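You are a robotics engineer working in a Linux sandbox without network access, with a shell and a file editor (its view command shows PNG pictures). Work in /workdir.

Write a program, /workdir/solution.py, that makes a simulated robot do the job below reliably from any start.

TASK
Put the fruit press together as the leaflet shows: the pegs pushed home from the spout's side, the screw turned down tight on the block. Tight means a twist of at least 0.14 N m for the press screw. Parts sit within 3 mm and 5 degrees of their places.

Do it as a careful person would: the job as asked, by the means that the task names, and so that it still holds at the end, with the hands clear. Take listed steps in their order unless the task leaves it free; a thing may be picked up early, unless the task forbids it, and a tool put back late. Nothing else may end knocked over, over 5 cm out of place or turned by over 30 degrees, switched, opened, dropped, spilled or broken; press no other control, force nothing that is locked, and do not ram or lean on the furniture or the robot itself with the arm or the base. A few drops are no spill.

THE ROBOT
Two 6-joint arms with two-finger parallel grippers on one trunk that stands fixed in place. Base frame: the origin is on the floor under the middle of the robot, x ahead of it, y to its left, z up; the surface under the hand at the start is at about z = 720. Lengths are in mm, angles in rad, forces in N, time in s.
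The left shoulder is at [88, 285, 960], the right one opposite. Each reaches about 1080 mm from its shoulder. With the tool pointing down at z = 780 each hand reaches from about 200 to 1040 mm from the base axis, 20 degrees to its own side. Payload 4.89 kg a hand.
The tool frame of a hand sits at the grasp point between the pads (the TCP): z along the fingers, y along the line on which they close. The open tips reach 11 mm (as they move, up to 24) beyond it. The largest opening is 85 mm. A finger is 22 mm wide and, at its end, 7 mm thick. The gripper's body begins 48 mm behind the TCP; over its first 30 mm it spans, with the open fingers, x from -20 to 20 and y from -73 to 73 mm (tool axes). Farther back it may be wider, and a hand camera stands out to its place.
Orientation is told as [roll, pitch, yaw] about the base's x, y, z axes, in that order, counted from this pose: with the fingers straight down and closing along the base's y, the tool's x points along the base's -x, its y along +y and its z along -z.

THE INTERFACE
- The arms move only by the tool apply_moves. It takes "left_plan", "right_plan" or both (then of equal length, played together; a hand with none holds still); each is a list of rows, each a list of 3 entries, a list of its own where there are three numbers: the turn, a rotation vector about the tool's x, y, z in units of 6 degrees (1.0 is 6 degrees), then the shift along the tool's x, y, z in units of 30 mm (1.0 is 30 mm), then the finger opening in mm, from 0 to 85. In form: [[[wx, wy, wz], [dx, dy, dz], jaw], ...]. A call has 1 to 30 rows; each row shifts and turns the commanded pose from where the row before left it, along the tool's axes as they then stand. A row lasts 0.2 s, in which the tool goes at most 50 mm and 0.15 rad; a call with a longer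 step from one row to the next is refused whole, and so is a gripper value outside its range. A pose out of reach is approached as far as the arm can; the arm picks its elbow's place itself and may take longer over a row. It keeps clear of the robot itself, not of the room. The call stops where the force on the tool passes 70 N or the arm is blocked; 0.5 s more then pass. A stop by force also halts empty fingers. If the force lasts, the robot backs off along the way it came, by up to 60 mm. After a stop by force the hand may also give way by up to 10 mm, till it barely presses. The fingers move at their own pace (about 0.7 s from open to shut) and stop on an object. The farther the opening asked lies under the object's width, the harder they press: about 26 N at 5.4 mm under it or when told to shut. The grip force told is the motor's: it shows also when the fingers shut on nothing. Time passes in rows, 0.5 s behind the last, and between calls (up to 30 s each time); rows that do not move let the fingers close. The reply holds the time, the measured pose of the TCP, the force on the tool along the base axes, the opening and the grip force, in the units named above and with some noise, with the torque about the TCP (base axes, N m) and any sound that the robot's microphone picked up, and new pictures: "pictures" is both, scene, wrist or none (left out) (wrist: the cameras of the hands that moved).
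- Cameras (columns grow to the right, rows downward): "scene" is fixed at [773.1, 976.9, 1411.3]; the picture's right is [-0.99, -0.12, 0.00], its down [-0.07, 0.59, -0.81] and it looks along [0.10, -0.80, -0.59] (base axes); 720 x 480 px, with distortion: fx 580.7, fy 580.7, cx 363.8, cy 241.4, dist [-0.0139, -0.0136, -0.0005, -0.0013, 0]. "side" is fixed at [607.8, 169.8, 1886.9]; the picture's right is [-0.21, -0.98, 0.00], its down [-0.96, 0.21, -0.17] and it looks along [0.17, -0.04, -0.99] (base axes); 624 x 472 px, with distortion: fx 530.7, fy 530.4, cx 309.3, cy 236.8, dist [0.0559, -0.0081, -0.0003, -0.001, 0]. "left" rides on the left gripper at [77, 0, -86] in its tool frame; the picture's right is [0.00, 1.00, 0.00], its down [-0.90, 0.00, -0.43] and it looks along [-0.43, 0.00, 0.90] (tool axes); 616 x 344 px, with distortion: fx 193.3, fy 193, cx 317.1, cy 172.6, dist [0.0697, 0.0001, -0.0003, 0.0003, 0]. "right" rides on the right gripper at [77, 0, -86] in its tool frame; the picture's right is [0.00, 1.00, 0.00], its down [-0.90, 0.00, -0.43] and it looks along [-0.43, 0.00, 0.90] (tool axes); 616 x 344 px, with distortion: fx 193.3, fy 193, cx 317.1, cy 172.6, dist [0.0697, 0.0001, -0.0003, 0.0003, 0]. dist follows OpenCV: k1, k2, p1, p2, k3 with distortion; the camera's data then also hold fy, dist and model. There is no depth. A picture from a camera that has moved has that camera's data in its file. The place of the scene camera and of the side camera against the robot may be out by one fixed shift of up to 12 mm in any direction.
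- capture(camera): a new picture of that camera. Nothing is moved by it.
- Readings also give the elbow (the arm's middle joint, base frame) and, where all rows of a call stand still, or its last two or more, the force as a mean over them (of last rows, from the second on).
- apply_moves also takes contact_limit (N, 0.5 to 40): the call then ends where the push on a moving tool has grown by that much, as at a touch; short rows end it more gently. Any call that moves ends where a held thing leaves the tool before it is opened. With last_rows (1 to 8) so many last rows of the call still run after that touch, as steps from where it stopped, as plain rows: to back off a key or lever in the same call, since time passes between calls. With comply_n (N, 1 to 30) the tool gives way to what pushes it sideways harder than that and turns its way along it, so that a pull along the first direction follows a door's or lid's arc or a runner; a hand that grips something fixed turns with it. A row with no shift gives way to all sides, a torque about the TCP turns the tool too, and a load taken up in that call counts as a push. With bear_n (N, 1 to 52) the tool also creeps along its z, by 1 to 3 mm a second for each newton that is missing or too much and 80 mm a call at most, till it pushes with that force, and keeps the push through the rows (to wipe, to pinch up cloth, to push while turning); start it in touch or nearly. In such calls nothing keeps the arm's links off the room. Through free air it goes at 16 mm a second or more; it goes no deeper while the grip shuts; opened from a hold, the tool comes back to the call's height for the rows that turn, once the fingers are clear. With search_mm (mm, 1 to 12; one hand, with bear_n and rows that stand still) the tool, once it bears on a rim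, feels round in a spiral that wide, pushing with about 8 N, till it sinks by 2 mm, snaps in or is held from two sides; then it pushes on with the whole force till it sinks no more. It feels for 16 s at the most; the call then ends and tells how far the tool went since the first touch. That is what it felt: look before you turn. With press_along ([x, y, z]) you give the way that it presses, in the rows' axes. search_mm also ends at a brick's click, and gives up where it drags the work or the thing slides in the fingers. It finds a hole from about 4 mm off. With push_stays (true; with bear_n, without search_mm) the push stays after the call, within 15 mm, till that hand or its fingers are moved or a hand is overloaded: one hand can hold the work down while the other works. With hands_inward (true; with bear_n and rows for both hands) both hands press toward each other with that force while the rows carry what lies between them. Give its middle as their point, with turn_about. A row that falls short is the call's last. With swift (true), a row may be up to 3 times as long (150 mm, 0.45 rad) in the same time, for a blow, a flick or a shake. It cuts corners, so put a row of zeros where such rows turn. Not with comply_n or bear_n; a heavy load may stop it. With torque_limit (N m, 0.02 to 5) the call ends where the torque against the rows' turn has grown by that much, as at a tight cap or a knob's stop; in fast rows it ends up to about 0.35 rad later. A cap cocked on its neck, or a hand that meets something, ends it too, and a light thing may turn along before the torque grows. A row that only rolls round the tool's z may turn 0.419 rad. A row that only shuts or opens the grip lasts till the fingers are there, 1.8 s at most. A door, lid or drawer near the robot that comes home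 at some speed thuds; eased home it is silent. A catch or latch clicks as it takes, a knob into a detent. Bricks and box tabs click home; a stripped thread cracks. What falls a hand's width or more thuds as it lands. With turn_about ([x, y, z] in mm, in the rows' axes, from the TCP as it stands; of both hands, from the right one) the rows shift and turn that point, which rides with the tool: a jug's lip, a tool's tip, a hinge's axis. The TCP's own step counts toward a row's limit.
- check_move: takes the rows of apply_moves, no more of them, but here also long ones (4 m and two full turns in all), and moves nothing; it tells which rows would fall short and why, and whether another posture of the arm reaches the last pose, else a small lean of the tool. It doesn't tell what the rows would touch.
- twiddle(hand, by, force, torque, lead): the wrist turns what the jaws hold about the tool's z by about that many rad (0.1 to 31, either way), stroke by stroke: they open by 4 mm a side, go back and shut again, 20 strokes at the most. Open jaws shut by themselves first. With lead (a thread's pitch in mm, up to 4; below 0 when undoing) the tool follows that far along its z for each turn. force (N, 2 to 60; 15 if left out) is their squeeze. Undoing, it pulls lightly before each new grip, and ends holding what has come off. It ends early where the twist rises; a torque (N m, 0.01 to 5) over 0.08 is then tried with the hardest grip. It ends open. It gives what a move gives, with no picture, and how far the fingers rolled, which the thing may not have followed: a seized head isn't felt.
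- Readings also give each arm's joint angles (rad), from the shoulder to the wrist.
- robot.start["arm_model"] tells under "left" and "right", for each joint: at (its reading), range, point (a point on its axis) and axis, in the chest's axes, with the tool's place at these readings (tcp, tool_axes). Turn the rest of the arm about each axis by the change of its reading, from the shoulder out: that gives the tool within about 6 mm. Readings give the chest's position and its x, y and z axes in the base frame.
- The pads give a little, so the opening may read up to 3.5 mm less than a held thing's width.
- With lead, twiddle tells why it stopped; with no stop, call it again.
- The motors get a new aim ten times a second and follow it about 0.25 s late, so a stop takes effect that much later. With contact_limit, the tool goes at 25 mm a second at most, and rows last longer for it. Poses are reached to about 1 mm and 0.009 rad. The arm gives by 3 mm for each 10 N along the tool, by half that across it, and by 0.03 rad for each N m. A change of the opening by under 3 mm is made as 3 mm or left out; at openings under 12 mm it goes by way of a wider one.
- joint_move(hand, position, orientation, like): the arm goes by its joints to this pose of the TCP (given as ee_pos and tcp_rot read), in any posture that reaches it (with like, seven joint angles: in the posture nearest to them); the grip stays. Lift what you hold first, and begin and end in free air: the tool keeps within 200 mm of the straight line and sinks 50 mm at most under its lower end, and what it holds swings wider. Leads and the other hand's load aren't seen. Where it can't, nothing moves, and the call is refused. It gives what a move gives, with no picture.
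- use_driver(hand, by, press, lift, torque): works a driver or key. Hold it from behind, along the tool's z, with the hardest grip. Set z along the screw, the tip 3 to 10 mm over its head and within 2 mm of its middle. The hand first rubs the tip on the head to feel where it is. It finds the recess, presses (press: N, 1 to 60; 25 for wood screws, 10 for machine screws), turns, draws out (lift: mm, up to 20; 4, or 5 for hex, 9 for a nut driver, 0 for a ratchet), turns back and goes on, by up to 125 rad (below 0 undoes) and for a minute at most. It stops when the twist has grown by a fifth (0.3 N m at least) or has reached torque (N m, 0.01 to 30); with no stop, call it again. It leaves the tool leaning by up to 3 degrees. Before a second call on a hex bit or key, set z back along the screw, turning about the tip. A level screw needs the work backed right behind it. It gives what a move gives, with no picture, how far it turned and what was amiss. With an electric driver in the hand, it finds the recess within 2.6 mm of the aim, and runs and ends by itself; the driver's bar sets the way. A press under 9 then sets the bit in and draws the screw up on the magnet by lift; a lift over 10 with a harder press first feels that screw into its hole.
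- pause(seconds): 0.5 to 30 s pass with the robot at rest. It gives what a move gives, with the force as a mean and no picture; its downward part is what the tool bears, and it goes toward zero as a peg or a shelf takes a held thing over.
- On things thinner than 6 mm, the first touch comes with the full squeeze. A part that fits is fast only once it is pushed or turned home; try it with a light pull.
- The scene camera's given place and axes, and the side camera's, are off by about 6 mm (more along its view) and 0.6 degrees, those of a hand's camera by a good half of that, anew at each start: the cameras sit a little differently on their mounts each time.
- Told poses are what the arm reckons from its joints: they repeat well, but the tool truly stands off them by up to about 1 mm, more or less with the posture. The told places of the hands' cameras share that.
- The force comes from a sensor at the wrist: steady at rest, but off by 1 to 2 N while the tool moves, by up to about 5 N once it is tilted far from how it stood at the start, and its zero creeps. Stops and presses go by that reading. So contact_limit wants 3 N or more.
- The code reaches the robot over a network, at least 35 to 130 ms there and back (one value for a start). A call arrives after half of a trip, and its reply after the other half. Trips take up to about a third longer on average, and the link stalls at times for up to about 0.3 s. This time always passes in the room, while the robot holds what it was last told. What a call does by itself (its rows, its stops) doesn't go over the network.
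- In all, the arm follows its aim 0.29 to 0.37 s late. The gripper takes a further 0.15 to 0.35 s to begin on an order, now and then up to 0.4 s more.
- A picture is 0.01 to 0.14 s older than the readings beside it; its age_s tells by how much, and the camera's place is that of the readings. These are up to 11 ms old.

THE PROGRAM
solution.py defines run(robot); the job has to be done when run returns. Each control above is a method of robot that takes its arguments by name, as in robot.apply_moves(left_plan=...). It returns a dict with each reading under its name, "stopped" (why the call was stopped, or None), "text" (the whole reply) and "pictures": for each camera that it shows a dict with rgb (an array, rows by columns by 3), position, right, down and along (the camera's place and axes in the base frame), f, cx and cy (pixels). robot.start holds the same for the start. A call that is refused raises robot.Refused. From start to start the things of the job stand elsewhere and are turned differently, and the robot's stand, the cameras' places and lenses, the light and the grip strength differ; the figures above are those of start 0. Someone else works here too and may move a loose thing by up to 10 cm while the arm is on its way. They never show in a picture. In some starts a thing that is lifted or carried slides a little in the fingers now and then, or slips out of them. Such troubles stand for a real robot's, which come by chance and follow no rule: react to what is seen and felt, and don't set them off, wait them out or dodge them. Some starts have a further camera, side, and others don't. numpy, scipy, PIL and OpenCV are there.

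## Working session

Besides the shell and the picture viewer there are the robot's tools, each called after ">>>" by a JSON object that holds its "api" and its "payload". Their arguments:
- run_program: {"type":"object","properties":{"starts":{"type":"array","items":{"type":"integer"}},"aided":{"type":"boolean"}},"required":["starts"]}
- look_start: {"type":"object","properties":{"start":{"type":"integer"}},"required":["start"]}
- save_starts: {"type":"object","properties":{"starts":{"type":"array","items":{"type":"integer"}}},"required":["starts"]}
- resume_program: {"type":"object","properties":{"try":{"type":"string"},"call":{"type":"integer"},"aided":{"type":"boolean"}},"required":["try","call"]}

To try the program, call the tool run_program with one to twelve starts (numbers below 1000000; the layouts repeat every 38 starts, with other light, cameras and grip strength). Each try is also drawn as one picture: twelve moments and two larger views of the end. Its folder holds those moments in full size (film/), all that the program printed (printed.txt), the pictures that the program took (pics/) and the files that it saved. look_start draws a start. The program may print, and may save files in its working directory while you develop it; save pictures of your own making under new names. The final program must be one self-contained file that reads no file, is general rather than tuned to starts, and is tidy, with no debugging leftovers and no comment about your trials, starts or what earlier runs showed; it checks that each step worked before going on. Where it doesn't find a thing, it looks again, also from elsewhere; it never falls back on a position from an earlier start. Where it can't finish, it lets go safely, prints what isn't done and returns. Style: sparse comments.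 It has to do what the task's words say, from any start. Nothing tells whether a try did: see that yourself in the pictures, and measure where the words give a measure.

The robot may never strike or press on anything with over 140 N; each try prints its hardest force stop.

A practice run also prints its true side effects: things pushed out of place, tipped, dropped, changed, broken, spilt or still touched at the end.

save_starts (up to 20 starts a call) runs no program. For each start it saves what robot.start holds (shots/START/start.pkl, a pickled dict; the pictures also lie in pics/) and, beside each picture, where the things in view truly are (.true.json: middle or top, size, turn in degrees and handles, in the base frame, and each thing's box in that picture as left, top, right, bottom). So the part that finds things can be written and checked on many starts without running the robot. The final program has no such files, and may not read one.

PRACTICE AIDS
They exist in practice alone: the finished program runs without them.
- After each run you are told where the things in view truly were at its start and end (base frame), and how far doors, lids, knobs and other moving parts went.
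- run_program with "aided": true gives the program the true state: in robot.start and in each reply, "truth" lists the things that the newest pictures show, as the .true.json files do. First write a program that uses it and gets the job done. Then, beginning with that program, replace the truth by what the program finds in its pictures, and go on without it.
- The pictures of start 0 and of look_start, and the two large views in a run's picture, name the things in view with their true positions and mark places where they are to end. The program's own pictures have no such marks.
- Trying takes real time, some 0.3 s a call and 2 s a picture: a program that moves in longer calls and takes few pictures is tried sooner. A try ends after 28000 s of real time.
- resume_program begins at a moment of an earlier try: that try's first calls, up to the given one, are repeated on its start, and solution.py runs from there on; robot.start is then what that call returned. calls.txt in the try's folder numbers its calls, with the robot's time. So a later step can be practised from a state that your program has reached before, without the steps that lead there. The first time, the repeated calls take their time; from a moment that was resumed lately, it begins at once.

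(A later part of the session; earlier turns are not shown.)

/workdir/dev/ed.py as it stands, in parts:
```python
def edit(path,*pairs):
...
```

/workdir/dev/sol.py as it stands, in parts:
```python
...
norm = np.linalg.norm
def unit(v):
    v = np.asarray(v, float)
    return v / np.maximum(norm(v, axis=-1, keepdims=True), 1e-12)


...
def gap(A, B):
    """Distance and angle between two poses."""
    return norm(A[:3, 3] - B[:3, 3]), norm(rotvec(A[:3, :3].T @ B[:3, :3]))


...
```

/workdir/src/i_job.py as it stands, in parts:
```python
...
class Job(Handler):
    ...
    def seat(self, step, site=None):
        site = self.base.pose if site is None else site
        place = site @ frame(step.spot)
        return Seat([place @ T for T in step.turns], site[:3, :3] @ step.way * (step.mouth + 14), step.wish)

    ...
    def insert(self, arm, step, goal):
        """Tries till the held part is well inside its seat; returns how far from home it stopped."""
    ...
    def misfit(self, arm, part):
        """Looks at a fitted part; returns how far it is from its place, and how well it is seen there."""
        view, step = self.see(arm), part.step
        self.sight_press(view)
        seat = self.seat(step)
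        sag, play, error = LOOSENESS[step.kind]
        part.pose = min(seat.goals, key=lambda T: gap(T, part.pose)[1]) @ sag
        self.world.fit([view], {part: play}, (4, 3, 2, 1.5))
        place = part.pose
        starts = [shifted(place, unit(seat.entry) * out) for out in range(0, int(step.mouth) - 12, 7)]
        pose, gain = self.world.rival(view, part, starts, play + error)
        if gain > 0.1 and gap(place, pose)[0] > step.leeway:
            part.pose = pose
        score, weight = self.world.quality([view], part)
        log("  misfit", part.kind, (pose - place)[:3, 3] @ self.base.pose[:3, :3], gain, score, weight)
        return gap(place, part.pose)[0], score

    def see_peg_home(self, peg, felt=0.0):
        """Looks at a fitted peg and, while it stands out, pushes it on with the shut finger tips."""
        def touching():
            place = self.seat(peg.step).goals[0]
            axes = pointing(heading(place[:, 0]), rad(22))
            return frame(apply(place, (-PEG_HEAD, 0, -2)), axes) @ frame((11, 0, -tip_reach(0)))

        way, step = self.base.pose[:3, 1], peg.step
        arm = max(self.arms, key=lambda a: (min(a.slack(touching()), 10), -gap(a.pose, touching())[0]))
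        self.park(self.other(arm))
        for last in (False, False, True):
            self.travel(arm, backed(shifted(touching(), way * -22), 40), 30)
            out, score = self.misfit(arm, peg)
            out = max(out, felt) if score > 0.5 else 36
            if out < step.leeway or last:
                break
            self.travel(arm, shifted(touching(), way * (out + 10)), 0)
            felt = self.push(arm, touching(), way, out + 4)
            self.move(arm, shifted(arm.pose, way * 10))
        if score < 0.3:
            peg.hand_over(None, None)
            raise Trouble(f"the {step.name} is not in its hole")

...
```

```bash
cd /workdir; cat src/d_vision.py
```

```text
# ---------------------------------------------------------------- seeing

COLOURS = np.array([(62, 108, 110), (165, 115, 65), (150, 42, 36), (160, 160, 170), (85, 55, 44), (35, 22, 12), (0, 0, 0)])
# The way in which the colour changes from one material to another; by hue where shade or shine may mislead.
CHANGE = unit(COLOURS[None] - COLOURS[:, None])
for one, others, way in ((TABLE, [WOOD, RED, BROWN], (1, -0.55, -0.45)), (BROWN, [WOOD], (0.35, 0.45, -0.8)),
                         (METAL, [WOOD, RED], (0.75, -0.1, -0.65))):
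    CHANGE[one, others], CHANGE[others, one] = unit(way), -unit(way)
CELL = 3.0
GRID = np.stack(np.meshgrid(np.arange(300, 1350, CELL), np.arange(-800, 900, CELL), indexing="ij"), -1)

# Expected deviations of a pose: three shifts in mm, three turns in hundredths of a radian.
ON_TABLE = np.array([30, 30, 0, 0, 0, 30.0])
STANDING = np.array([3, 3, 0.15, 0, 0, 3.0])
HELD_FAST = np.array([0.4, 0.15, 0.4, 0.3, 0.6, 0.3])
SLID = np.array([1.2, 0.15, 6, 0.5, 6, 0.5])
MOUNT = np.array([4, 4, 4, 0.5, 0.5, 0.5])


def bump(x):
    return frame(x[:3], turn(x[3:] / 100))


def lookup(table, P):
    index = np.round((P[..., :2] - GRID[0, 0]) / CELL).astype(int)
    return table[np.clip(index[..., 0], 0, GRID.shape[0] - 1), np.clip(index[..., 1], 0, GRID.shape[1] - 1)]


def pixels(image, uv):
    uv = uv.astype(np.float32)
    return cv2.remap(image, uv[..., 0], uv[..., 1], cv2.INTER_LINEAR, borderMode=cv2.BORDER_REPLICATE)


@functools.lru_cache(None)
def template(kind, rest):
    """A part's footprint by the millimetre, with a ring of opposite weight round it."""
    shape = SHAPES[kind]
    span = np.arange(-int(shape.radius) - 20, int(shape.radius) + 21.0)
    inside = np.zeros((len(span),) * 2, bool)
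    for height in (shape.level, 24, 40):
        P = np.stack(np.meshgrid(span, span, [height], indexing="ij"), -1)[:, :, 0]
        inside |= shape.distance(apply(inv(shape.rests[rest]), P)) < 0.8
    outside = ndimage.distance_transform_edt(~inside)
    ring = (outside > 3) & (outside < 15)
    return cv2.blur((inside / inside.sum() - ring / ring.sum()).astype(np.float32), (3, 3))


def camera_pose(picture):
    u, _, vt = np.linalg.svd(np.array([picture["right"], picture["down"], picture["along"]], float).T)
    return frame(picture["position"], u @ vt)


class View:
    """A picture from a hand's camera, with both grippers masked out."""

    def __init__(self, picture, arm, other):
        self.arm, self.told = arm, camera_pose(picture)
        self.tool = self.told @ inv(arm.mount)
        self.f = np.array([picture["f"], picture.get("fy", picture["f"])], float)
        self.c = np.array([picture["cx"], picture["cy"]], float)
        self.dist = np.array(picture.get("dist", np.zeros(5)), float)
        self.image = cv2.GaussianBlur(np.asarray(picture["rgb"], np.float32), (0, 0), 0.6)
        self.update()
        hidden = np.zeros(self.image.shape[:2], np.uint8)
        for hull in hand_hulls(arm.width):
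            cv2.fillConvexPoly(hidden, cv2.convexHull(np.round(self.project(apply(self.tool, hull))).astype(np.int32)), 1)
        for *centre, r in other.balls(other.pose, other.width):
            C = apply(inv(self.pose), centre)
            if C[2] > 0.4 * norm(C) and C[2] > r + 10:
                size = (r + 4) * self.f[0] * norm(C) / C[2] ** 2
                cv2.circle(hidden, np.round(self.project(np.array(centre))).astype(int).tolist(), int(size), 1, -1)
        hidden[[0, -1]] = hidden[:, [0, -1]] = 1
        self.room = cv2.distanceTransform(1 - hidden, cv2.DIST_L2, 3)

    def update(self):
        self.pose = self.told @ bump(self.arm.correction)
        self.eye, self.back = self.pose[:3, 3], inv(self.pose)

    def project(self, P):
        C = apply(self.back, P)
        depth = np.maximum(C[..., 2], 1e-2)
        x, y = C[..., 0] / depth, C[..., 1] / depth
        r2 = np.minimum(x * x + y * y, 6)
        k1, k2, p1, p2, k3 = self.dist
        g = 1 + r2 * (k1 + r2 * (k2 + r2 * k3))
        uv = np.stack([x * g + 2 * p1 * x * y + p2 * (r2 + 2 * x * x), y * g + p1 * (r2 + 2 * y * y) + 2 * p2 * x * y], -1)
        return np.where(C[..., 2:] > 10, np.clip(uv * self.f + self.c, -5e3, 5e3), -5e3)

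    def shows(self, uv, margin):
        rows, columns = self.room.shape
        index = np.round(uv).astype(int)
        return self.room[np.clip(index[..., 1], 0, rows - 1), np.clip(index[..., 0], 0, columns - 1)] > margin

    def rays(self, uv):
        K = np.array([[self.f[0], 0, self.c[0]], [0, self.f[1], self.c[1]], [0, 0, 1]])
        xy = cv2.undistortPoints(uv.reshape(-1, 1, 2), K, self.dist).reshape(-1, 2)
        return unit(np.c_[xy, np.ones(len(xy))]) @ self.pose[:3, :3].T

    def bare(self):
        """How much each pixel looks like the blue-green table top."""
        r, g, b = np.moveaxis(self.image + 4, 2, 0)
        return np.clip(0.5 - (np.log(r / np.minimum(g, b * 1.15)) + 0.2) / 0.2, 0, 1)


def nearest(views, spot, count=4):
    return sorted(views, key=lambda v: norm(v.eye - spot) + 1e3 * (not v.shows(v.project(spot), 12)))[:count]


class World:
    """What is known of the table and of the parts on it."""

    def __init__(self):
        self.parts = [Part(kind) for kind in KIT]
        self.z = 720.0
        self.table = self.ground = np.ones(GRID.shape[:2], bool)
        self.fixture_gap = np.full(GRID.shape[:2], 1e3)

    def known(self):
        return [p for p in self.parts if p.pose is not None]

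    def cast(self, eye, rays):
        """Depth, material and face that each ray meets first."""
        depth, face = np.full(len(rays), np.inf), np.full(len(rays), -1)
        ground = eye + rays * ((self.z - eye[2]) / np.minimum(rays[:, 2], -1e-3))[:, None]
        stuff = np.where(lookup(self.ground, ground), TABLE, OTHER)
        for n, part in enumerate(self.known()):
            to = part.middle() - eye
            near = np.flatnonzero(to @ to - (rays @ to) ** 2 < part.shape.radius ** 2)
            if not len(near):
                continue
            o, d = apply(inv(part.pose), eye), rays[near] @ part.pose[:3, :3]
            for m, solid in enumerate(part.shape.solids):
                t, side = solid.hit(o, d)
                first = t < depth[near]
                k = near[first]
                depth[k], stuff[k], face[k] = t[first], solid.stuff, (n * 20 + m) * 10 + side[first]
        return depth, stuff, face

    def outline(self, view, part):
        """The part's edges that the view should show, with the change of colour expected across each."""
        distance = norm(part.middle() - view.eye)
        if distance > 520:
            return None
        eye, step = apply(inv(part.pose), view.eye), np.clip(distance / 65, 1.6, 6)
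        edges = [(p, d, np.full(len(p), i)) for i, s in enumerate(part.shape.solids) if s.traced
                 for p, d in s.edges(eye, step)]
        P, D, solid = (np.concatenate(column) for column in zip(*edges))
        uv = view.project(apply(part.pose, P))
        along = view.project(apply(part.pose, P + 0.5 * D)) - uv
        keep = view.shows(uv, 3.5) & (norm(along, axis=1) * norm(P - eye, axis=1) > 0.12 * view.f[0])
        if keep.sum() < 6:
            return None
        P, solid, uv, normal = P[keep], solid[keep], uv[keep], unit(along[keep])[:, ::-1] * (1, -1)
        to = apply(part.pose, P) - view.eye
        beside = view.rays(np.vstack([uv + normal * s for s in (-2, -0.15, 0.15, 2)]))
        depth, stuff, face = (a.reshape(5, -1) for a in self.cast(view.eye, np.vstack([unit(to), beside])))
        a, b = stuff[2], stuff[3]
        keep = (depth[0] > norm(to, axis=1) - 1) & (face[2] != face[3]) & (stuff[1] == a) & (stuff[4] == b)
        vague = (a == b) | (a == OTHER) | (b == OTHER)
        return [column[keep] for column in (P, normal, CHANGE[a, b], vague, solid)] if keep.sum() >= 6 else None

    @staticmethod
    def measure(view, part, outline, reach):
        """Offsets in pixels from the outline to the nearest fitting edges, and their contrasts."""
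        P, normal, change, vague, _ = outline
        uv = view.project(apply(part.pose, P))
        s = np.arange(-reach - 1, reach + 1.01, 0.5)
        line = uv[:, None] + normal[:, None] * s[None, :, None]
        along = (normal[:, ::-1] * (1, -1))[:, None]
        profile = sum(pixels(view.image, line + along * q) for q in (-1.2, 0, 1.2)) / 3
        slope, s = profile[:, 2:] - profile[:, :-2], s[1:-1]
        e = np.where(vague[:, None], norm(slope, axis=2), np.einsum("nsc,nc->ns", slope, change))
        e = e * view.shows(line[:, 1:-1], 2) * 100 / np.maximum(profile.mean((1, 2)), 45)[:, None]
        peak = (e[:, 1:-1] >= e[:, :-2]) & (e[:, 1:-1] > e[:, 2:])
        j = np.argmax(e[:, 1:-1] * peak * np.exp(-0.5 * (s[1:-1] / reach) ** 2), 1)
        i = np.arange(len(j))
        before, top, after = e[i, j], e[i, j + 1], e[i, j + 2]
        offset = s[j + 1] + 0.25 * np.clip((before - after) / np.minimum(before - 2 * top + after, -1e-6), -1, 1)
        return offset, top * peak[i, j]

    def quality(self, views, part, tolerance=1.2):
        """The share of the part's clear edges that the views confirm, and the weight of that evidence."""
        seen, found = np.zeros((2, len(part.shape.solids)))
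        for view in views:
            outline = self.outline(view, part)
            if outline is not None:
                offset, contrast = self.measure(view, part, outline, 3)
                clear, solid = ~outline[3], outline[4]
                np.add.at(seen, solid, clear)
                np.add.at(found, solid, clear & (np.abs(offset) < tolerance) & (contrast > 4))
        weight = np.sqrt(seen)
        return (weight * found / np.maximum(seen, 1)).sum() / max(weight.sum(), 1e-6), weight.sum()

    def prefers(self, view, part, new, old):
        """By how much the view favours the new pose, judged by the edges that differ between the two."""
        gain = count = 0
        for part.pose in (new, old):
            outline = self.outline(view, part)
            if outline is not None:
                moved = view.project(apply(new, outline[0])) - view.project(apply(old, outline[0]))
                telling = np.abs((moved * outline[1]).sum(1)) > 1.3
                count += telling.sum()
                for part.pose, sign in ((new, 1), (old, -1)):
                    offset, contrast = self.measure(view, part, outline, 3)
                    gain += sign * (np.clip(contrast / 10, 0, 1) * np.exp(-offset ** 2))[telling].sum()
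        return gain / (count + 30)

    def fit(self, views, freedom, reaches=(9, 7, 5, 3, 2, 1.5), calibrate=False):
        """Moves parts, with what they carry, until their edges lie on those of the views.

        freedom maps each part to the deviations to expect.
        """
        parts = list(freedom)
        members = [(n, p) for n, part in enumerate(parts) for p in self.parts if part in (p, p.carrier)]
        arms = list({v.arm: 0 for v in views}) if calibrate else []
        spread = np.concatenate([*freedom.values(), *[MOUNT] * len(arms), [5 * calibrate]])
        total, outlines = np.zeros(len(spread)), {}
        pivots = [p.pivot() for p in parts]
        for number, reach in enumerate(reaches):
            H, g = np.zeros((len(spread), len(spread))), np.zeros(len(spread))
            for view, (n, part) in itertools.product(views, members):
                if number % 2 == 0:
                    outlines[view, part] = self.outline(view, part)
                outline = outlines[view, part]
                if outline is None:
                    continue
                offset, contrast = self.measure(view, part, outline, reach)
                W = apply(part.pose, outline[0])
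                uv = view.project(W)
                G = np.stack([((view.project(W + 0.1 * e) - uv) * outline[1]).sum(1) * 10 for e in np.eye(3)], 1)
                J = np.zeros((len(W), len(spread)))
                movers = [(n, pivots[n], 1)] + ([(len(parts) + arms.index(view.arm), view.pose, -1)] if arms else [])
                for k, F, sign in movers:
                    J[:, 6 * k:6 * k + 6] = sign * np.c_[G @ F[:3, :3], np.cross(W - F[:3, 3], G) @ F[:3, :3] / 100]
                J[:, -1] = G[:, 2]
                w = np.clip(contrast / 12, 0, 1) * (contrast > 3.5) * np.where(outline[3], 0.35, 1)
                w = w * (np.abs(G).max(1) < 20) / (1 + (offset / max(0.3 * reach, 0.5)) ** 2)
                H += J.T @ (J * w[:, None])
                g += J.T @ (w * offset)
            step = spread * np.linalg.solve(H * np.outer(spread, spread) + np.eye(len(spread)),
                                            spread * g - total / np.maximum(spread, 1e-9))
            total += step
            self.z += step[-1]
            for n, part in enumerate(parts):
                part.pose = shifted(pivots[n] @ bump(step[6 * n:6 * n + 6]) @ inv(pivots[n]) @ part.pose, Z * step[-1])
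            for n, arm in enumerate(arms, len(parts)):
                arm.correction = arm.correction + step[6 * n:6 * n + 6]
            for view in views:
                view.update()

    def rival(self, view, part, starts, freedom):
        """The best of the fits from these starts, and by how much the view prefers it to the present pose."""
        present, fits = part.pose, []
        for part.pose in starts:
            self.fit([view], {part: freedom}, (7, 5, 4, 3, 2, 2, 1.5))
            pose = part.pose
            fits.append((pose, self.prefers(view, part, pose, present)))
        part.pose = present
        return max(fits, key=lambda entry: entry[1])

    def occupancy(self, views, height):
        """For each cell, how far the views agree that something is there at this height; 1 where unseen."""
        P = np.dstack([GRID, np.full(GRID.shape[:2], self.z + height)])
        bare, weight = np.zeros((2, *GRID.shape[:2]))
        for view in views:
            uv = view.project(P)
            w = view.shows(uv, 4) * (200 / norm(P - view.eye, axis=2)) ** 3
            bare += w * pixels(view.bare(), uv)
            weight += w
        return np.where(weight > 0.01, 1 - np.clip(bare / np.maximum(weight, 1e-9) * 1.8, 0, 1), 1).astype(np.float32)

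    def footprint(self, part, margin):
        covered = np.zeros(GRID.shape[:2], bool)
        near = norm(GRID - part.middle()[:2], axis=2) < part.shape.radius + margin
        for height in (part.shape.level, 24, 40):
            covered[near] |= part.distance(np.c_[GRID[near], np.full(near.sum(), self.z + height)]) < margin
        return covered

    def map_table(self, views):
        labels, count = ndimage.label(ndimage.binary_opening(self.occupancy(views, 0) < 0.3, iterations=2))
        if not count:
            raise Trouble("no table is in view")
        top = np.argwhere(labels == 1 + np.argmax(np.bincount(labels.ravel())[1:]))
        table = np.zeros(GRID.shape[:2], np.uint8)
        cv2.fillConvexPoly(table, cv2.convexHull(top[:, ::-1].astype(np.int32)), 1)
        self.table = self.ground = table > 0

    def map_fixtures(self, views):
        """Whatever stands on the table and is no part, such as the leaflet, is kept clear of."""
        rest = (self.occupancy(views, 4) > 0.5) & self.table
        for part in self.known():
            rest &= ~self.footprint(part, 30)
        rest = ndimage.binary_opening(rest, iterations=12)
        self.ground = self.table & ~ndimage.binary_dilation(rest, iterations=3)
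        if rest.any():
            self.fixture_gap = ndimage.distance_transform_edt(~rest) * CELL

    def guesses(self, part, occupied, count=8):
        """The poses on the table at which the part's footprint matches best."""
        shape, found = part.shape, []
        skip = 2 if shape.radius > 100 else 1
        occupied = cv2.blur(occupied, (2 * skip - 1,) * 2)[::skip, ::skip]
        half = int((shape.radius + 18) / (CELL * skip))
        for number, rest in enumerate(shape.rests):
            best, best_yaw = np.full(occupied.shape, -1.0), np.zeros(occupied.shape)
            plan = template(part.kind, number)
            for yaw in np.arange(0, shape.yaws + 1e-6, 8 / shape.radius):
                M = turn(Z * yaw)[:2, :2] * CELL * skip
                M = np.c_[M, len(plan) // 2 - M @ (half, half)]
                kernel = cv2.warpAffine(plan, M, (2 * half + 1,) * 2, flags=cv2.WARP_INVERSE_MAP | cv2.INTER_LINEAR)
                score = cv2.filter2D(occupied, -1, kernel * (CELL * skip) ** 2, borderType=cv2.BORDER_CONSTANT)
                best_yaw[score > best] = yaw
                best = np.maximum(best, score)
            for i, j in np.argwhere((best == ndimage.maximum_filter(best, 13)) & (best > 0.25)):
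                found.append((best[i, j], flat(*GRID[i * skip, j * skip], self.z, best_yaw[i, j]), rest))
        found.sort(key=lambda entry: -entry[0])
        turns = (0, np.pi) if shape.yaws > np.pi else (0,)
        return [[place @ spin(Z, t) @ rest for t in turns] for _, place, rest in found[:count]]

    def rested(self, part):
        """The pose in which the part comes to lie when it is let go just over the table."""
        shape = part.shape
        axis = {"peg": X, "screw": Z}.get(part.kind)
        if axis is not None:
            rest = shape.rests[0]
            yaw = heading(part.pose[:3, :3] @ axis) - heading(rest[:3, :3] @ axis)
        else:
            rest = max((r @ spin(Z, t) for r in shape.rests for t in (0, np.pi)), key=lambda r: r[2, :3] @ part.pose[2, :3])
            yaw = heading((part.pose[:3, :3] @ rest[:3, :3].T)[:, 0])
        pose = flat(0, 0, self.z, yaw) @ rest
        return shifted(pose, (part.middle() - part.middle(pose)) * (1, 1, 0))

    def freedom(self, part):
        return ON_TABLE + (0, 0, 1, 2, 2, 0) if part.kind == "screw" else ON_TABLE

    def detect(self, views, parts, tolerance=1.2):
        """Looks for these parts, of unknown place, on the table."""
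        maps, inner = {}, ndimage.binary_erosion(self.table, iterations=4) & self.ground
        hidden = ndimage.maximum_filter(self.occupancy(views, 0) * inner, 7) * self.ground
        for part in parts:
            level = part.shape.level
            if level not in maps:
                maps[level] = np.minimum(self.occupancy(views, level), hidden)
            occupied = maps[level].copy()
            for other in self.known():
                occupied[self.footprint(other, 7)] = 0
            best = (0.55, None)
            for variants in self.guesses(part, occupied):
                near, fits = nearest(views, part.middle(variants[0])), []
                for part.pose in variants:
                    self.fit(near, {part: self.freedom(part)})
                    fits.append((*self.quality(near, part, tolerance), part.pose))
                score, weight, pose = max(fits, key=lambda entry: (entry[0] - 0.4) * entry[1])
                if score > best[0] and weight > 7:
                    best = (score, pose)
                if best[0] > 0.72:
                    break
            part.pose = best[1]
            log("detect", part.kind, round(best[0], 2))
```

```bash
cd /workdir; cat src/e_motion.py src/f_look.py
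```

```text
# ---------------------------------------------------------------- moving

def pointing(yaw, lean=0.0):
    """The tool's axes: straight down with the camera behind, leant ahead, then turned by yaw."""
    return turn(Z * yaw) @ turn(-Y * lean) @ DOWN


class Rig:
    """The two arms in the world that they see."""

    def __init__(self, robot):
        self.robot, self.world = robot, World()
        self.left, self.right = self.arms = [Arm(robot, name) for name in HANDS]
        for arm in self.arms:
            arm.mount = inv(arm.pose) @ camera_pose(robot.start["pictures"][arm.name])

    def other(self, arm):
        return self.right if arm is self.left else self.left

    def note(self, reply):
        for arm in self.arms:
            arm.read(reply)
        return reply

    def play(self, plans, **options):
        """Runs {arm: poses} together. Returns why the call stopped early, if it did."""
        for first in range(0, max(map(len, plans.values())), 30):
            chunks = {arm: poses[first:first + 30] for arm, poses in plans.items()}
            rows = {arm.name + "_plan": arm.rows(chunk, arm.jaw) for arm, chunk in chunks.items()}
            reply = self.note(self.robot.apply_moves(pictures="none", **rows, **options))
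            stopped = reply["stopped"] or ("out of reach" if "out of reach" in reply["text"] else None)
            for arm, chunk in chunks.items():
                arm.aim = arm.pose if stopped else chunk[-1]
            if stopped:
                log("   stop:", stopped[:110])
                if "left the tool" in stopped:
                    self.rest(1.0)
                return stopped
        return None

    def check_grip(self, arm):
        part = arm.held
        if part and arm.width < max(arm.held_width - 11, 1.5):
            log("  slip at", arm.pose[:3, 3], arm.held_from[:3, 3])
            arm.held = None
            part.hand_over(None, None)
            raise Trouble(f"the {part.kind} slipped out of the {arm.name} hand")

    def line(self, arm, goal, step=30.0, **options):
        stopped = self.play({arm: straight(arm.aim, goal, step)}, **options)
        self.check_grip(arm)
        return stopped

    def move(self, arm, goal, step=30.0):
        """A straight move through free air."""
        if self.line(arm, goal, step) and gap(arm.pose, goal)[0] > 3:
            raise Trouble(f"the {arm.name} arm was stopped on its way")

    def settle(self, arm, goal):
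        """Like move, and takes out what error is left."""
        self.move(arm, goal)
        for _ in range(3):
            d, a = gap(arm.pose, goal)
            if d < 0.35 and a < rad(0.3):
                break
            arm.aim = arm.pose
            self.move(arm, goal)
        arm.aim = arm.pose

    def rest(self, seconds=0.5):
        self.note(self.robot.pause(seconds=seconds))

    def set_jaw(self, arm, opening):
        arm.jaw = float(np.clip(opening, 0, 85))
        self.play({arm: [arm.aim]})

    def see(self, arm):
        view = View(self.robot.capture(camera=arm.name)["pictures"][arm.name], arm, self.other(arm))
        arm.pose = view.tool
        return view

    def clearance(self, arm, poses, opening, load=None, ignore=(), alone=False):
        """For each pose, the room between the arm with its load and everything else."""
        balls = np.array([arm.balls(T, opening) for T in poses])
        if load:
            points = np.array([apply(T @ load.local, load.shape.points) for T in poses])
            balls = np.concatenate([balls, np.dstack([points, np.zeros(points.shape[:2])])], 1)
        P, r, world = balls[..., :3], balls[..., 3], self.world
        room = P[..., 2] - world.z - r + 8 * (r == 0)
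        room = np.minimum(room, np.maximum(lookup(world.fixture_gap, P), P[..., 2] - world.z - 280) - r)
        for part in world.known():
            if part not in ignore and not (load and load in (part, part.carrier)):
                room = np.minimum(room, part.distance(P) - r)
        if not alone:
            other = self.other(arm)
            theirs = other.balls(other.pose, other.width)
            theirs = theirs[theirs[:, 3] > 10]
            apart = cdist(P.reshape(-1, 3), theirs[:, :3]) - theirs[:, 3]
            room = np.minimum(room, apart.min(1).reshape(r.shape) - r - 20)
        return room.min(1)

    def raised(self, arm, T, height):
        """The pose at this height, drawn toward the shoulder as far as the reach demands."""
        inward = unit((arm.origin - T[:3, 3]) * (1, 1, 0))
        for back in range(0, 300, 12):
            up = shifted(T, Z * max(height - T[2, 3], 0) + inward * back)
            if arm.solve(up)[1] > 6:
                return up
        return T

    def leg(self, arm, A, B, way):
        """Dense poses from A to B, along a straight line, the long way round or by the joints."""
        if way == "joints":
            a, b = arm.solve(A)[0], arm.solve(B)[0]
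            n = 2 + int(max(np.abs(b - a) * (45, 45, 35, 16, 16, 16)))
            return [arm.chain(a + (b - a) * s)[0] for s in np.linspace(0, 1, n)[1:]]
        w = rotvec(B[:3, :3] @ A[:3, :3].T)
        if way == "round" and norm(w) > 1:
            w = w - unit(w) * 2 * np.pi
        n = 2 + int(max(gap(A, B)[0] / 18, norm(w) / 0.06))
        return [frame(A[:3, 3] * (1 - s) + B[:3, 3] * s, turn(w * s) @ A[:3, :3]) for s in np.linspace(0, 1, n)[1:]]

    def detours(self, arm, start, goal):
        """Corners of ways to the goal, the plainest first: up and over, nearer the shoulder, wider round the press."""
        yield [start, goal]
        top, base = max(start[2, 3], goal[2, 3]), self.world.parts[0].pose
        for wide, back, lift in itertools.product((0, 60, 130), (0, 130, 260), (0, 40, 80, 130, 190, 260)):
            rings = [[start, goal]]
            if wide and base is not None:
                rings.append([shifted(T, unit((T - base)[:3, 3] * (1, 1, 0)) * wide + Z * 10) for T in rings[-1]])
            rings.append([self.raised(arm, T, top + lift) for T in rings[-1]])
            if back:
                rings.append([shifted(T, unit((arm.origin - T[:3, 3]) * (1, 1, 0)) * back) for T in rings[-1]])
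            yield [ring[0] for ring in rings] + [ring[1] for ring in rings[::-1]]

    def route(self, arm, goal, opening):
        start, load = arm.aim, arm.held
        ends = self.clearance(arm, [start, goal], opening, load)
        level = arm.held is not None and arm.held.kind in ("base", "basket")
        best = (-np.inf, None)
        for corners in self.detours(arm, start, goal):
            for way in ("line", "round") if level else ("line", "joints"):
                middle = len(corners) // 2 - 1
                legs = [self.leg(arm, A, B, way if k == middle else "line")
                        for k, (A, B) in enumerate(zip(corners, corners[1:]))]
                poses = [T for leg in legs for T in leg]
                q = np.array([arm.solve(T)[0] for T in [start] + poses])
                if np.abs(np.diff(q, axis=0)).max() > 0.3:
                    continue
                if min(map(arm.slack, poses)) < min(2, arm.slack(start) - 1, arm.slack(goal) - 1):
                    continue
                checked = poses[::2]
                away = np.array([[sum(gap(T, end) * np.array([1, 150])) for end in (start, goal)] for T in checked])
                wanted = np.minimum(22, (ends - 2 + 0.15 * away).min(1))
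                room = self.clearance(arm, checked, opening, load)
                spare = (room - wanted).min()
                if spare >= 0:
                    return legs
                if room.min() > min(4, ends.min() - 3) and spare > best[0]:
                    best = (spare, legs)
                break
        if best[1] is None:
            raise Trouble(f"the {arm.name} arm has no free way")
        return best[1]

    def travel(self, arm, goal, jaw=None):
        """Goes to the goal round whatever is in the way."""
        arm.aim = arm.pose
        if jaw is not None:
            arm.jaw = jaw
        step, twist = (24, 0.09) if arm.held else (44, 0.14)
        poses, last = [], arm.aim
        for leg in self.route(arm, goal, max(arm.width, arm.jaw)):
            if gap(last, leg[-1])[0] > 0.5 or len(leg) > 1:
                poses += thinned(last, leg, step, twist) + [leg[-1]]
                last = leg[-1]
        stopped = self.play({arm: poses or [goal]})
        self.check_grip(arm)
        if stopped and gap(arm.pose, goal)[0] > 3:
            raise Trouble(f"the {arm.name} arm was stopped on its way")

    def park(self, arm):
        home = frame((450, arm.side * 560, self.world.z + 290), pointing(0))
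        if gap(arm.pose, home)[0] > 20:
            self.travel(arm, home)


# ---------------------------------------------------------------- finding the parts

# x, y (for the left arm), height over the table, yaw and lean in degrees.
STATIONS = np.array([(620, 520, 200, 0, -15), (830, 520, 180, -80, -5), (840, 330, 170, 0, 15), (640, 280, 170, 85, 5),
                     (630, 90, 190, 0, -15), (810, 130, 170, -75, 22), (820, 60, 170, 45, 15)])
DETOURS = np.array([(0, 0, 0, 0, 0), (40, 70, -15, 35, 5), (-50, -60, 20, -35, 10)])


class Watcher(Rig):
    def __init__(self, robot):
        super().__init__(robot)
        self.base = self.world.parts[0]
        self.tours = 0

    def loose(self):
        return [p for p in self.world.known() if p is not self.base and not p.carrier]

    def tour(self):
        views, stations = [], STATIONS + DETOURS[self.tours % len(DETOURS)]
        self.tours += 1
        for arm in self.arms:
            self.park(self.other(arm))
            for x, y, height, yaw, lean in stations:
                for extra in (0, 60, 120, 180):
                    T = frame((x, y * arm.side, self.world.z + height), pointing(rad(yaw) * arm.side, rad(lean)))
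                    T = self.raised(arm, T, T[2, 3] + extra)
                    if arm.slack(T) > 3 and self.clearance(arm, [T], 40)[0] > 25:
                        self.travel(arm, T, 40)
                        views.append(self.see(arm))
                        break
        return views

    def first_look(self, views):
        """Finds all parts; a rough first pass serves to learn how the cameras sit on their mounts."""
        world = self.world
        for tolerance, reaches in ((2.6, (7, 6, 5, 4, 3, 3, 2, 2)), (1.2, (3, 2, 2, 1.5))):
            for part in world.parts:
                part.pose = None
            world.map_table(views)
            world.detect(views, [p for p in world.parts if tolerance < 2 or p.kind != "screw"], tolerance)
            if world.known():
                world.fit(views, {p: world.freedom(p) for p in world.known()}, reaches, calibrate=True)
        world.detect(views, [p for p in world.parts if p.pose is None])
        world.map_fixtures(views)

    def still_there(self, views, part):
        """Refines the place of a part that stands on the table, and tells whether the views confirm it."""
        before = part.pose
        self.world.fit(views, {part: self.world.freedom(part)})
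        score, weight = self.world.quality(views, part)
        log("  confirm", part.kind, *gap(before, part.pose), score, weight)
        if score < 0.45:
            part.pose = before
        return score >= 0.45

    def look_again(self, views):
        world, site = self.world, self.base.pose
        for part in [p for p in world.known() if not p.carrier]:
            if not self.still_there(nearest(views, part.middle(), 6 if part is self.base else 4), part):
                part.pose = None
        world.detect(views, [p for p in world.parts if p.pose is None and not p.carrier])
        if self.base.pose is None and any(p.step for p in world.parts):
            self.base.pose = site

    def take_stock(self):
        views = []
        for _ in DETOURS:
            views += self.tour()
            if self.world.known():
                self.look_again(views)
            else:
                self.first_look(views)
            if all(p.pose is not None for p in self.world.parts if p.kind != "stand"):
                return
```

```bash
cd /workdir; cat src/g_plan.py src/h_hands.py; cat dev/brief.py
```

```text
# ---------------------------------------------------------------- planning grips and places

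Grip = collections.namedtuple("Grip", "tool width opening cost")
Plan = collections.namedtuple("Plan", "score arm grip goal")
# Poses in which a part may end, the shift from which it gets there, and an extra cost for each grip.
Seat = collections.namedtuple("Seat", "goals entry wish")
ROUND = np.arange(0, 2 * np.pi - 0.01, rad(15))
APPROACH, LIFT = 45, 45


def pinches(kind, up):
    """Where to pinch a part: point, closing axis, width, depth of the pads, leans and a cost."""
    leans = (0, -15, 15, -30, 30, -45, 45, -58, 58)
    if kind == "post":
        closing, width = (X, 26) if abs(up[0]) < 0.7 else (Y, 35)
        for z in (114, 98, 130, 75, 155):
            yield (0, 0, z), closing, width, 14, leans, abs(z - 114) / 6
    elif kind == "beam":
        for x in (0, -15, 15, -35, 35, -65, 65):
            yield (x, 0, 16), Y, 48, 12, leans, abs(x) / 2
    elif kind == "peg":
        yield (-17, 0, 0), unit(np.cross(up, X)), 17, 7, leans + (-22, 22), 0
    elif kind == "screw":
        yield (0, 0, KNOB), unit(np.cross(up, Z)), 56, 12, leans, 0
        for z in (78, 62):
            yield (0, 0, z), unit(np.cross(up, Z)), 12, 7, leans, 20
        for lean in leans:
            yield (0, 0, KNOB), Z, 16, 11 * abs(np.sin(rad(lean))) - 13 * np.cos(rad(lean)), [lean], 20
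    else:
        for a in ROUND:
            radial = np.array([np.cos(a), np.sin(a), 0])
            if kind == "block" and a < np.pi:
                yield (0, 0, 34), radial, 34, 12, leans, 0
            elif kind == "basket":
                yield radial * 38.5 + Z * 71, radial, 7, 12, leans, 0
            elif kind == "base" and angle_between(radial, Y) > rad(25):
                yield radial * 51.7 + Z * 80, radial, 4, 10, leans, 0


def grips(part, pose, table):
    """Tool poses in the part's frame for taking it where it lies."""
    up = pose[2, :3]
    for point, closing, width, depth, leans, cost in pinches(part.kind, up):
        height = apply(pose, point)[2] - table
        for lean, across in itertools.product(rad(leans), (closing, -closing)):
            along = unit(np.cross(across, up))
            approach = np.sin(lean) * along - np.cos(lean) * np.cross(along, across)
            corner = 11 * abs(np.sin(lean))
            sink = min((depth - corner) / np.cos(lean), (height - 1.8 - corner) / np.cos(lean))
            axes = np.array([np.cross(across, approach), across, approach]).T
            tool = frame(point + approach * (sink - tip_reach(width)), axes)
            yield Grip(tool, width, width + 18, cost + 12 * lean ** 2)


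def spot_on_table(pose):
    return Seat([pose], Z * 25, None)


def backed(T, distance):
    return T @ frame((0, 0, -distance))


class Planner(Watcher):
    def merit(self, arm, poses, opening, part):
        """How comfortable a set of tool poses is; None if one is out of reach or touches something."""
        slack = min(map(arm.slack, poses))
        if slack < 4:
            return None
        room = self.clearance(arm, poses, opening, ignore=[part], alone=True).min()
        across = max(-arm.side * poses[0][1, 3] - 100, 0)
        return None if room < 2.5 else min(slack, 30) / 3 + min(room, 14) - across / 30

    def plan(self, part, seat, pose=None):
        """The best arm, grip and goal (its number) for taking the part to the seat, or None."""
        pose = part.pose if pose is None else pose
        picks = []
        for grip in grips(part, pose, self.world.z):
            cost, T = grip.cost + (seat.wish(grip) if seat.wish else 0), pose @ grip.tool
            balls = hand_balls(grip.opening)
            balls = balls[balls[:, 3] > 0]
            if cost == np.inf or (part.shape.distance(apply(grip.tool, balls[:, :3])) - balls[:, 3]).min() < 1.5:
                continue
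            for arm in self.arms:
                for less in (0, 10):
                    merit = self.merit(arm, [T, backed(T, APPROACH), shifted(T, Z * LIFT)], grip.opening - less, part)
                    if merit is not None:
                        picks.append((merit - cost - less, arm, grip._replace(opening=grip.opening - less)))
                        break
        picks.sort(key=lambda pick: -pick[0])
        best = None
        for number, (score, arm, grip) in enumerate(picks):
            if best and (score + 24 < best.score or number > 60):
                break
            start = arm.solve(pose @ grip.tool)[0]
            for index, goal in enumerate(seat.goals):
                T = goal @ grip.tool
                effort = np.abs(arm.solve(T)[0] - start)[3:].sum()
                if best and score + 24 - effort < best.score:
                    continue
                merit = self.merit(arm, [T, shifted(T, seat.entry), backed(T, 35)], grip.opening - 6, part)
                if merit is not None and (not best or score + merit - effort > best.score):
                    best = Plan(score + merit - effort, arm, grip, index)
        return best

    def free_spots(self, part, keep_out):
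        """Poses on the table with room for the part and the fingers, the handiest first."""
        world = self.world
        taken = ~world.table | keep_out | (world.fixture_gap < 30)
        for other in world.known():
            if other is not part:
                taken |= world.footprint(other, 6)
        room = ndimage.distance_transform_edt(~taken) * CELL
        cells = GRID[::8, ::8].reshape(-1, 2)
        cells = cells[(lookup(room, cells) > 25) & (norm(cells, axis=1) < 1010)]
        here, lying = part.middle(), world.rested(part)
        lying = shifted(lying, -here * (1, 1, 0))
        spots = []
        for yaw in ROUND[::2] if part.shape.yaws else (0,):
            outline = apply(spin(Z, yaw) @ lying, part.shape.points)[:, :2]
            gaps = lookup(room, cells[:, None] + outline).min(1)
            for cell, width in zip(cells[gaps > 16], gaps[gaps > 16]):
                cost = norm(cell - here[:2]) + 30 * abs(wrap(yaw)) + 7 * max(36 - width, 0) + 2 * max(norm(cell) - 850, 0)
                spots.append((cost, cell, yaw))
        offered = []
        for _, cell, yaw in sorted(spots, key=lambda spot: spot[0]):
            if len(offered) < 40 and all(norm(cell - c) > 70 or abs(wrap(yaw - y)) > 0.9 for c, y in offered):
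                offered.append((cell, yaw))
                yield flat(*cell, 0, yaw) @ lying


# ---------------------------------------------------------------- taking and putting

class Handler(Planner):
    def __init__(self, robot):
        super().__init__(robot)
        self.ceiling = np.full(GRID.shape[:2], 300.0)

    def confirm(self, arm, part):
        if not self.still_there([self.see(arm)], part):
            raise Trouble(f"the {part.kind} is not where it was")

    def feel(self, arm, goal, force, step=2.0):
        """Goes toward the goal until something is touched; returns the way that is left."""
        self.line(arm, goal, step, contact_limit=force)
        arm.aim = arm.pose
        return gap(arm.pose, goal)[0]

    def pinch(self, arm, part, grip):
        """Goes the last bit to the part and shuts the fingers on it."""
        goal = part.pose @ grip.tool
        if self.feel(arm, backed(goal, 6), 8, 5) > 4 or self.feel(arm, goal, 6) > 3:
            self.move(arm, backed(goal, APPROACH))
            raise Trouble(f"the fingers met something above the {part.kind}")
        self.set_jaw(arm, 0)
        log("  closed", arm.width, arm.force, inv(goal)[:3] @ arm.pose[:, 3])
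        if not max(grip.width - 8, 1.5) < arm.width < grip.width + 6:
            self.set_jaw(arm, grip.opening)
            self.move(arm, backed(goal, APPROACH))
            raise Trouble(f"the {part.kind} was not caught")
        offset = apply(inv(goal), arm.pose[:3, 3]) * (1, 0, 1)
        part.hand_over(arm, arm.pose @ inv(grip.tool @ frame(offset)))
        arm.held, arm.held_width, arm.held_grip = part, arm.width, part.local

    def take(self, part, plan, lift=LIFT):
        arm, grip = plan.arm, plan.grip
        log("take", part.kind, arm.name, plan.score, np.degrees(arm.solve(part.pose @ grip.tool)[0]))
        self.park(self.other(arm))
        for _ in range(3):
            before = part.pose
            self.travel(arm, backed(part.pose @ grip.tool, APPROACH), grip.opening)
            self.confirm(arm, part)
            if gap(before, part.pose)[0] < 4:
                break
        arm.held_from = part.pose
        self.pinch(arm, part, grip)
        self.move(arm, shifted(arm.pose, Z * lift), 12)
        log("  lifted", arm.width, arm.force, arm.torque)
        self.look_at_load(arm)

    def look_at_load(self, arm, proof=0.25):
        """Measures how the part sits in the fingers; it is taken to have slid only if that fits clearly better."""
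        part, view = arm.held, self.see(arm)
        part.local = arm.held_grip
        fast, pivot = part.pose, part.pivot()
        self.world.fit([view], {part: HELD_FAST}, (3, 2, 2, 1.5))
        slides = [frame(Z * sunk, turn(Y * tilt)) for sunk, tilt in ((0, 0), (8, 0), (2, -0.1), (2, 0.1))]
        slid, gain = self.world.rival(view, part, [pivot @ T @ inv(pivot) @ fast for T in slides], SLID)
        if gain > proof:
            part.pose = slid
            arm.held_grip = part.local
        log("  in hand", part.kind, (part.middle() - part.middle(fast)) @ arm.pose[:3, :3],
            np.degrees(rotvec(part.pose[:3, :3] @ fast[:3, :3].T) @ arm.pose[:3, :3]), gain,
            (part.middle(slid) - part.middle(fast)) @ arm.pose[:3, :3])
        return view

    def let_go(self, arm):
        arm.held.hand_over(None, arm.held.pose)
        arm.held, arm.aim = None, arm.pose
        self.set_jaw(arm, arm.width + 12)
        self.move(arm, backed(arm.pose, 35), 15)

    def put_down(self, arm, pose):
        part = arm.held
        self.travel(arm, shifted(pose, Z * 20) @ inv(part.local))
        self.look_at_load(arm)
        self.settle(arm, shifted(pose, Z * 14) @ inv(part.local))
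        left = self.feel(arm, shifted(pose, Z * -6) @ inv(part.local), 4, 1.5)
        log("  down", left, arm.force)
        self.let_go(arm)
        part.pose = self.world.rested(part)
        self.confirm(arm, part)

    def move_aside(self, part, usable):
        """Puts the part on a free spot of the table from which usable(pose) holds, if there is one."""
        if not self.plan(part, spot_on_table(shifted(part.pose, Z * 5))):
            return False
        top = apply(part.pose, part.shape.points)[:, 2].max() - self.world.z
        for pose in self.free_spots(part, self.ceiling < top + 5):
            plan = usable(pose) and self.plan(part, spot_on_table(pose))
            if plan:
                log("aside", part.kind, part.middle(), part.middle(pose))
                self.take(part, plan)
                self.put_down(plan.arm, pose)
                return True
        return False

    def make_room(self, part):
        """Moves the nearest thing that may be moved away from the part."""
        points = apply(part.pose, part.shape.points)
        others = [(p.distance(points).min(), p) for p in self.loose() if p is not part and p.kind != "stand"]
        for distance, other in sorted(others, key=lambda entry: entry[0]):
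            if distance < 70 and self.move_aside(other, lambda T: part.distance(apply(T, other.shape.points)).min() > 70):
                return True
        return False

    def fetch(self, parts, seat, lift=LIFT):
        """Takes one of the parts in a grip that suits the seat, if need be by way of a handier spot."""
        for _ in range(4):
            plans = [(plan, part) for part in parts for plan in [self.plan(part, seat)] if plan]
            if plans:
                plan, part = max(plans, key=lambda entry: entry[0].score)
                self.take(part, plan, lift)
                return plan
            if not any(self.move_aside(part, functools.partial(self.plan, part, seat)) for part in parts):
                if not any(map(self.make_room, parts)):
                    break
        raise Trouble(f"there is no way to take the {parts[0].kind}")
import sys,re,glob
for d in sorted(glob.glob(f'/workdir/runs/{sys.argv[1]}*')):
    out=[]; t=0
    for l in open(d+'/printed.txt'):
        for m in re.finditer(r'#(\d+)@(\d+)',l): k,t=m[1],int(m[2])
        l=re.sub(r'\s*#\d+@\d+','',l); l=re.sub(r' TRUE \[.*?\] tilt \S+ \S+','',l).strip(); w=l.split()
        if not w: continue
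        if w[0]=='take': out.append(f'{w[1]}{w[2][0].upper()}'+(f'({w[3][:-3]})' if float(w[3])<20 else ''))
        elif w[0]=='down': out[-1]+='*'+('' if 4<float(w[1])<8.5 else f'[down {w[1]}]')
        elif w[0]=='push':
            if float(w[2])>2.2: out.append(f'<{float(w[2]):.0f}>')
        elif w[0]=='in' and w[1]=='hand':
            m=re.findall(r'\[(.*?)\]',l); v=[float(x) for x in m[0].split()]; a=[float(x) for x in m[1].split()]
            if max(map(abs,v))>1.8 or max(map(abs,a))>2: out.append(f'slid#{k}[{m[0]};{a[1]}]')
        elif w[0]=='misfit':
            m=re.search(r'\[(.*?)\] (\S+) (\S+)',l); v=[float(x) for x in m[1].split()]
            if (float(m[2])>0.1 and max(map(abs,v))>2.2) or (w[1]=='peg' and float(m[3])<0.55): out.append(f'misfit#{k}[{m[1]}]g{m[2]}q{m[3]}')
        elif w[0]=='confirm':
            if float(w[4])<0.55 or float(w[2])>4: out.append(f'conf#{k}:{w[1]},{w[2]},q{w[4]}')
        elif w[0]=='detect':
            if t>75 or (float(w[2])<0.62): out.append(f'det:{w[1]},{w[2]}')
        elif w[0]=='turn': last=w[4]; lastsp=w[2]
        elif w[0]=='Setback:': out.append(f'\n   !!{t}s #{k} {l[9:]}!!')
        elif w[0] in('SOUND','slip','Not','Traceback') or (w[0]=='stop:' and 'changed by' not in l): out.append('{'+l[:110]+'}')
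        elif w[0]=='site': out.append('site'+l[4:])
        elif w[0]=='knob': pass
        elif w[0]=='The': out.append(f'DONE {t}s torque {last} spare {lastsp}')
        elif 'Error' in l: out.append(l)
    print(d.split('/')[-1],' '.join(out))
```

```bash
cd /workdir; cat dev/ed.py; grep -h "^.*detect" runs/01[0-3]*/printed.txt | sed 's/.*detect/detect/' | awk '{k=$2; n[k]++; v[k]=v[k]" "$3} END{for(k in n) print k, n[k]}' ; for k in peg post screw beam base basket block stand; do echo -n "$k: "; grep -h "detect $k" runs/01[0-3]*/printed.txt | sed 's/.*detect/detect/' | awk '{print $3}' | sort -n | head -14 | tr '\n' ' '; echo; done
```

```text
def edit(path,*pairs):
    path='/workdir/'+path; s=open(path).read()
    for a,b in pairs:
        if isinstance(a,tuple):
            i=s.index(a[0]); j=s.index(a[1],i) if a[1] else len(s); s=s[:i]+b+s[j:]
        else:
            assert s.count(a)>=1,(path,a); s=s.replace(a,b)
    open(path,'w').write(s)
stand 30
basket 30
block 31
base 38
beam 31
peg 140
screw 15
post 62
peg: 0.55 0.55 0.55 0.55 0.55 0.55 0.55 0.55 0.55 0.55 0.55 0.55 0.55 0.55 
post: 0.55 0.60 0.61 0.61 0.62 0.63 0.63 0.64 0.65 0.66 0.68 0.71 0.73 0.73 
screw: 0.68 0.69 0.70 0.70 0.72 0.75 0.76 0.78 0.78 0.79 0.80 0.85 0.85 0.88 
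beam: 0.55 0.63 0.69 0.70 0.70 0.71 0.80 0.83 0.88 0.88 0.90 0.90 0.90 0.91 
base: 0.55 0.55 0.55 0.55 0.56 0.56 0.58 0.62 0.63 0.64 0.65 0.65 0.72 0.72 
basket: 0.55 0.79 0.84 0.84 0.84 0.85 0.85 0.85 0.85 0.86 0.86 0.87 0.88 0.88 
block: 0.59 0.66 0.68 0.70 0.75 0.77 0.81 0.82 0.82 0.82 0.88 0.89 0.90 0.91 
stand: 0.55 0.61 0.72 0.73 0.73 0.76 0.76 0.78 0.84 0.86 0.86 0.89 0.91 0.93 
```

```bash
cd /workdir; python3 - <<'E'
import glob,re,collections
sc=collections.defaultdict(list)
for d in sorted(glob.glob('runs/01[0-3]*')):
    L=[re.search(r'detect (\w+) (\S+)',l) for l in open(d+'/printed.txt')]; L=[(m[1],float(m[2])) for m in L if m]
    for k,v in L[11:]: sc[k].append(v)
for k in sc: print(k,len(sc[k]),sorted(v for v in sc[k] if v>0.55)[:14], 'missed',sum(v==0.55 for v in sc[k]))
E
```

```text
base 23 [0.56, 0.56, 0.58, 0.65, 0.82, 0.82, 0.84, 0.84, 0.85, 0.86, 0.87, 0.87, 0.87, 0.87] missed 4
beam 16 [0.9, 0.9, 0.9, 0.91, 0.91, 0.91, 0.91, 0.91, 0.92, 0.93, 0.94, 0.94, 0.94, 0.96] missed 0
post 32 [0.86, 0.87, 0.87, 0.89, 0.9, 0.9, 0.91, 0.92, 0.92, 0.92, 0.92, 0.92, 0.92, 0.93] missed 0
basket 15 [0.84, 0.85, 0.86, 0.88, 0.89, 0.9, 0.91, 0.91, 0.91, 0.92, 0.92, 0.94, 0.95, 0.95] missed 0
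stand 15 [0.94, 0.95, 0.96, 0.96, 0.97, 0.97, 0.97, 0.98, 0.98, 0.99, 0.99, 1.0, 1.0, 1.0] missed 0
block 16 [0.82, 0.82, 0.89, 0.9, 0.91, 0.92, 0.93, 0.93, 0.93, 0.93, 0.94, 0.95, 0.96, 0.97] missed 0
screw 15 [0.68, 0.69, 0.7, 0.7, 0.72, 0.75, 0.76, 0.78, 0.78, 0.79, 0.8, 0.85, 0.85, 0.88] missed 0
peg 80 [0.58, 0.78, 0.81, 0.81, 0.82, 0.82, 0.82, 0.83, 0.84, 0.86, 0.86, 0.87, 0.87, 0.88] missed 19
```

```bash
cd /workdir; python3 - <<'E'
import sys; sys.path.insert(0,'dev')
from ed import edit
edit('src/d_vision.py',("best = (0.55, None)","best = (0.66 if part.kind == \"peg\" else 0.55, None)"))
edit('src/i_job.py',
("""        if gain > 0.1 and gap(place, pose)[0] > step.leeway:
""","""        off = (pose - place)[:3, 3]
        if gain > 0.1 and (norm(off) if step.kind == "basket" else off @ unit(seat.entry)) > step.leeway:
"""),
("if score > 0.5 else 36","if score > 0.42 else 36"))
E
dev/build.sh dev/hooks.py dev/run1.py; echo ok
```

```text
ok
```

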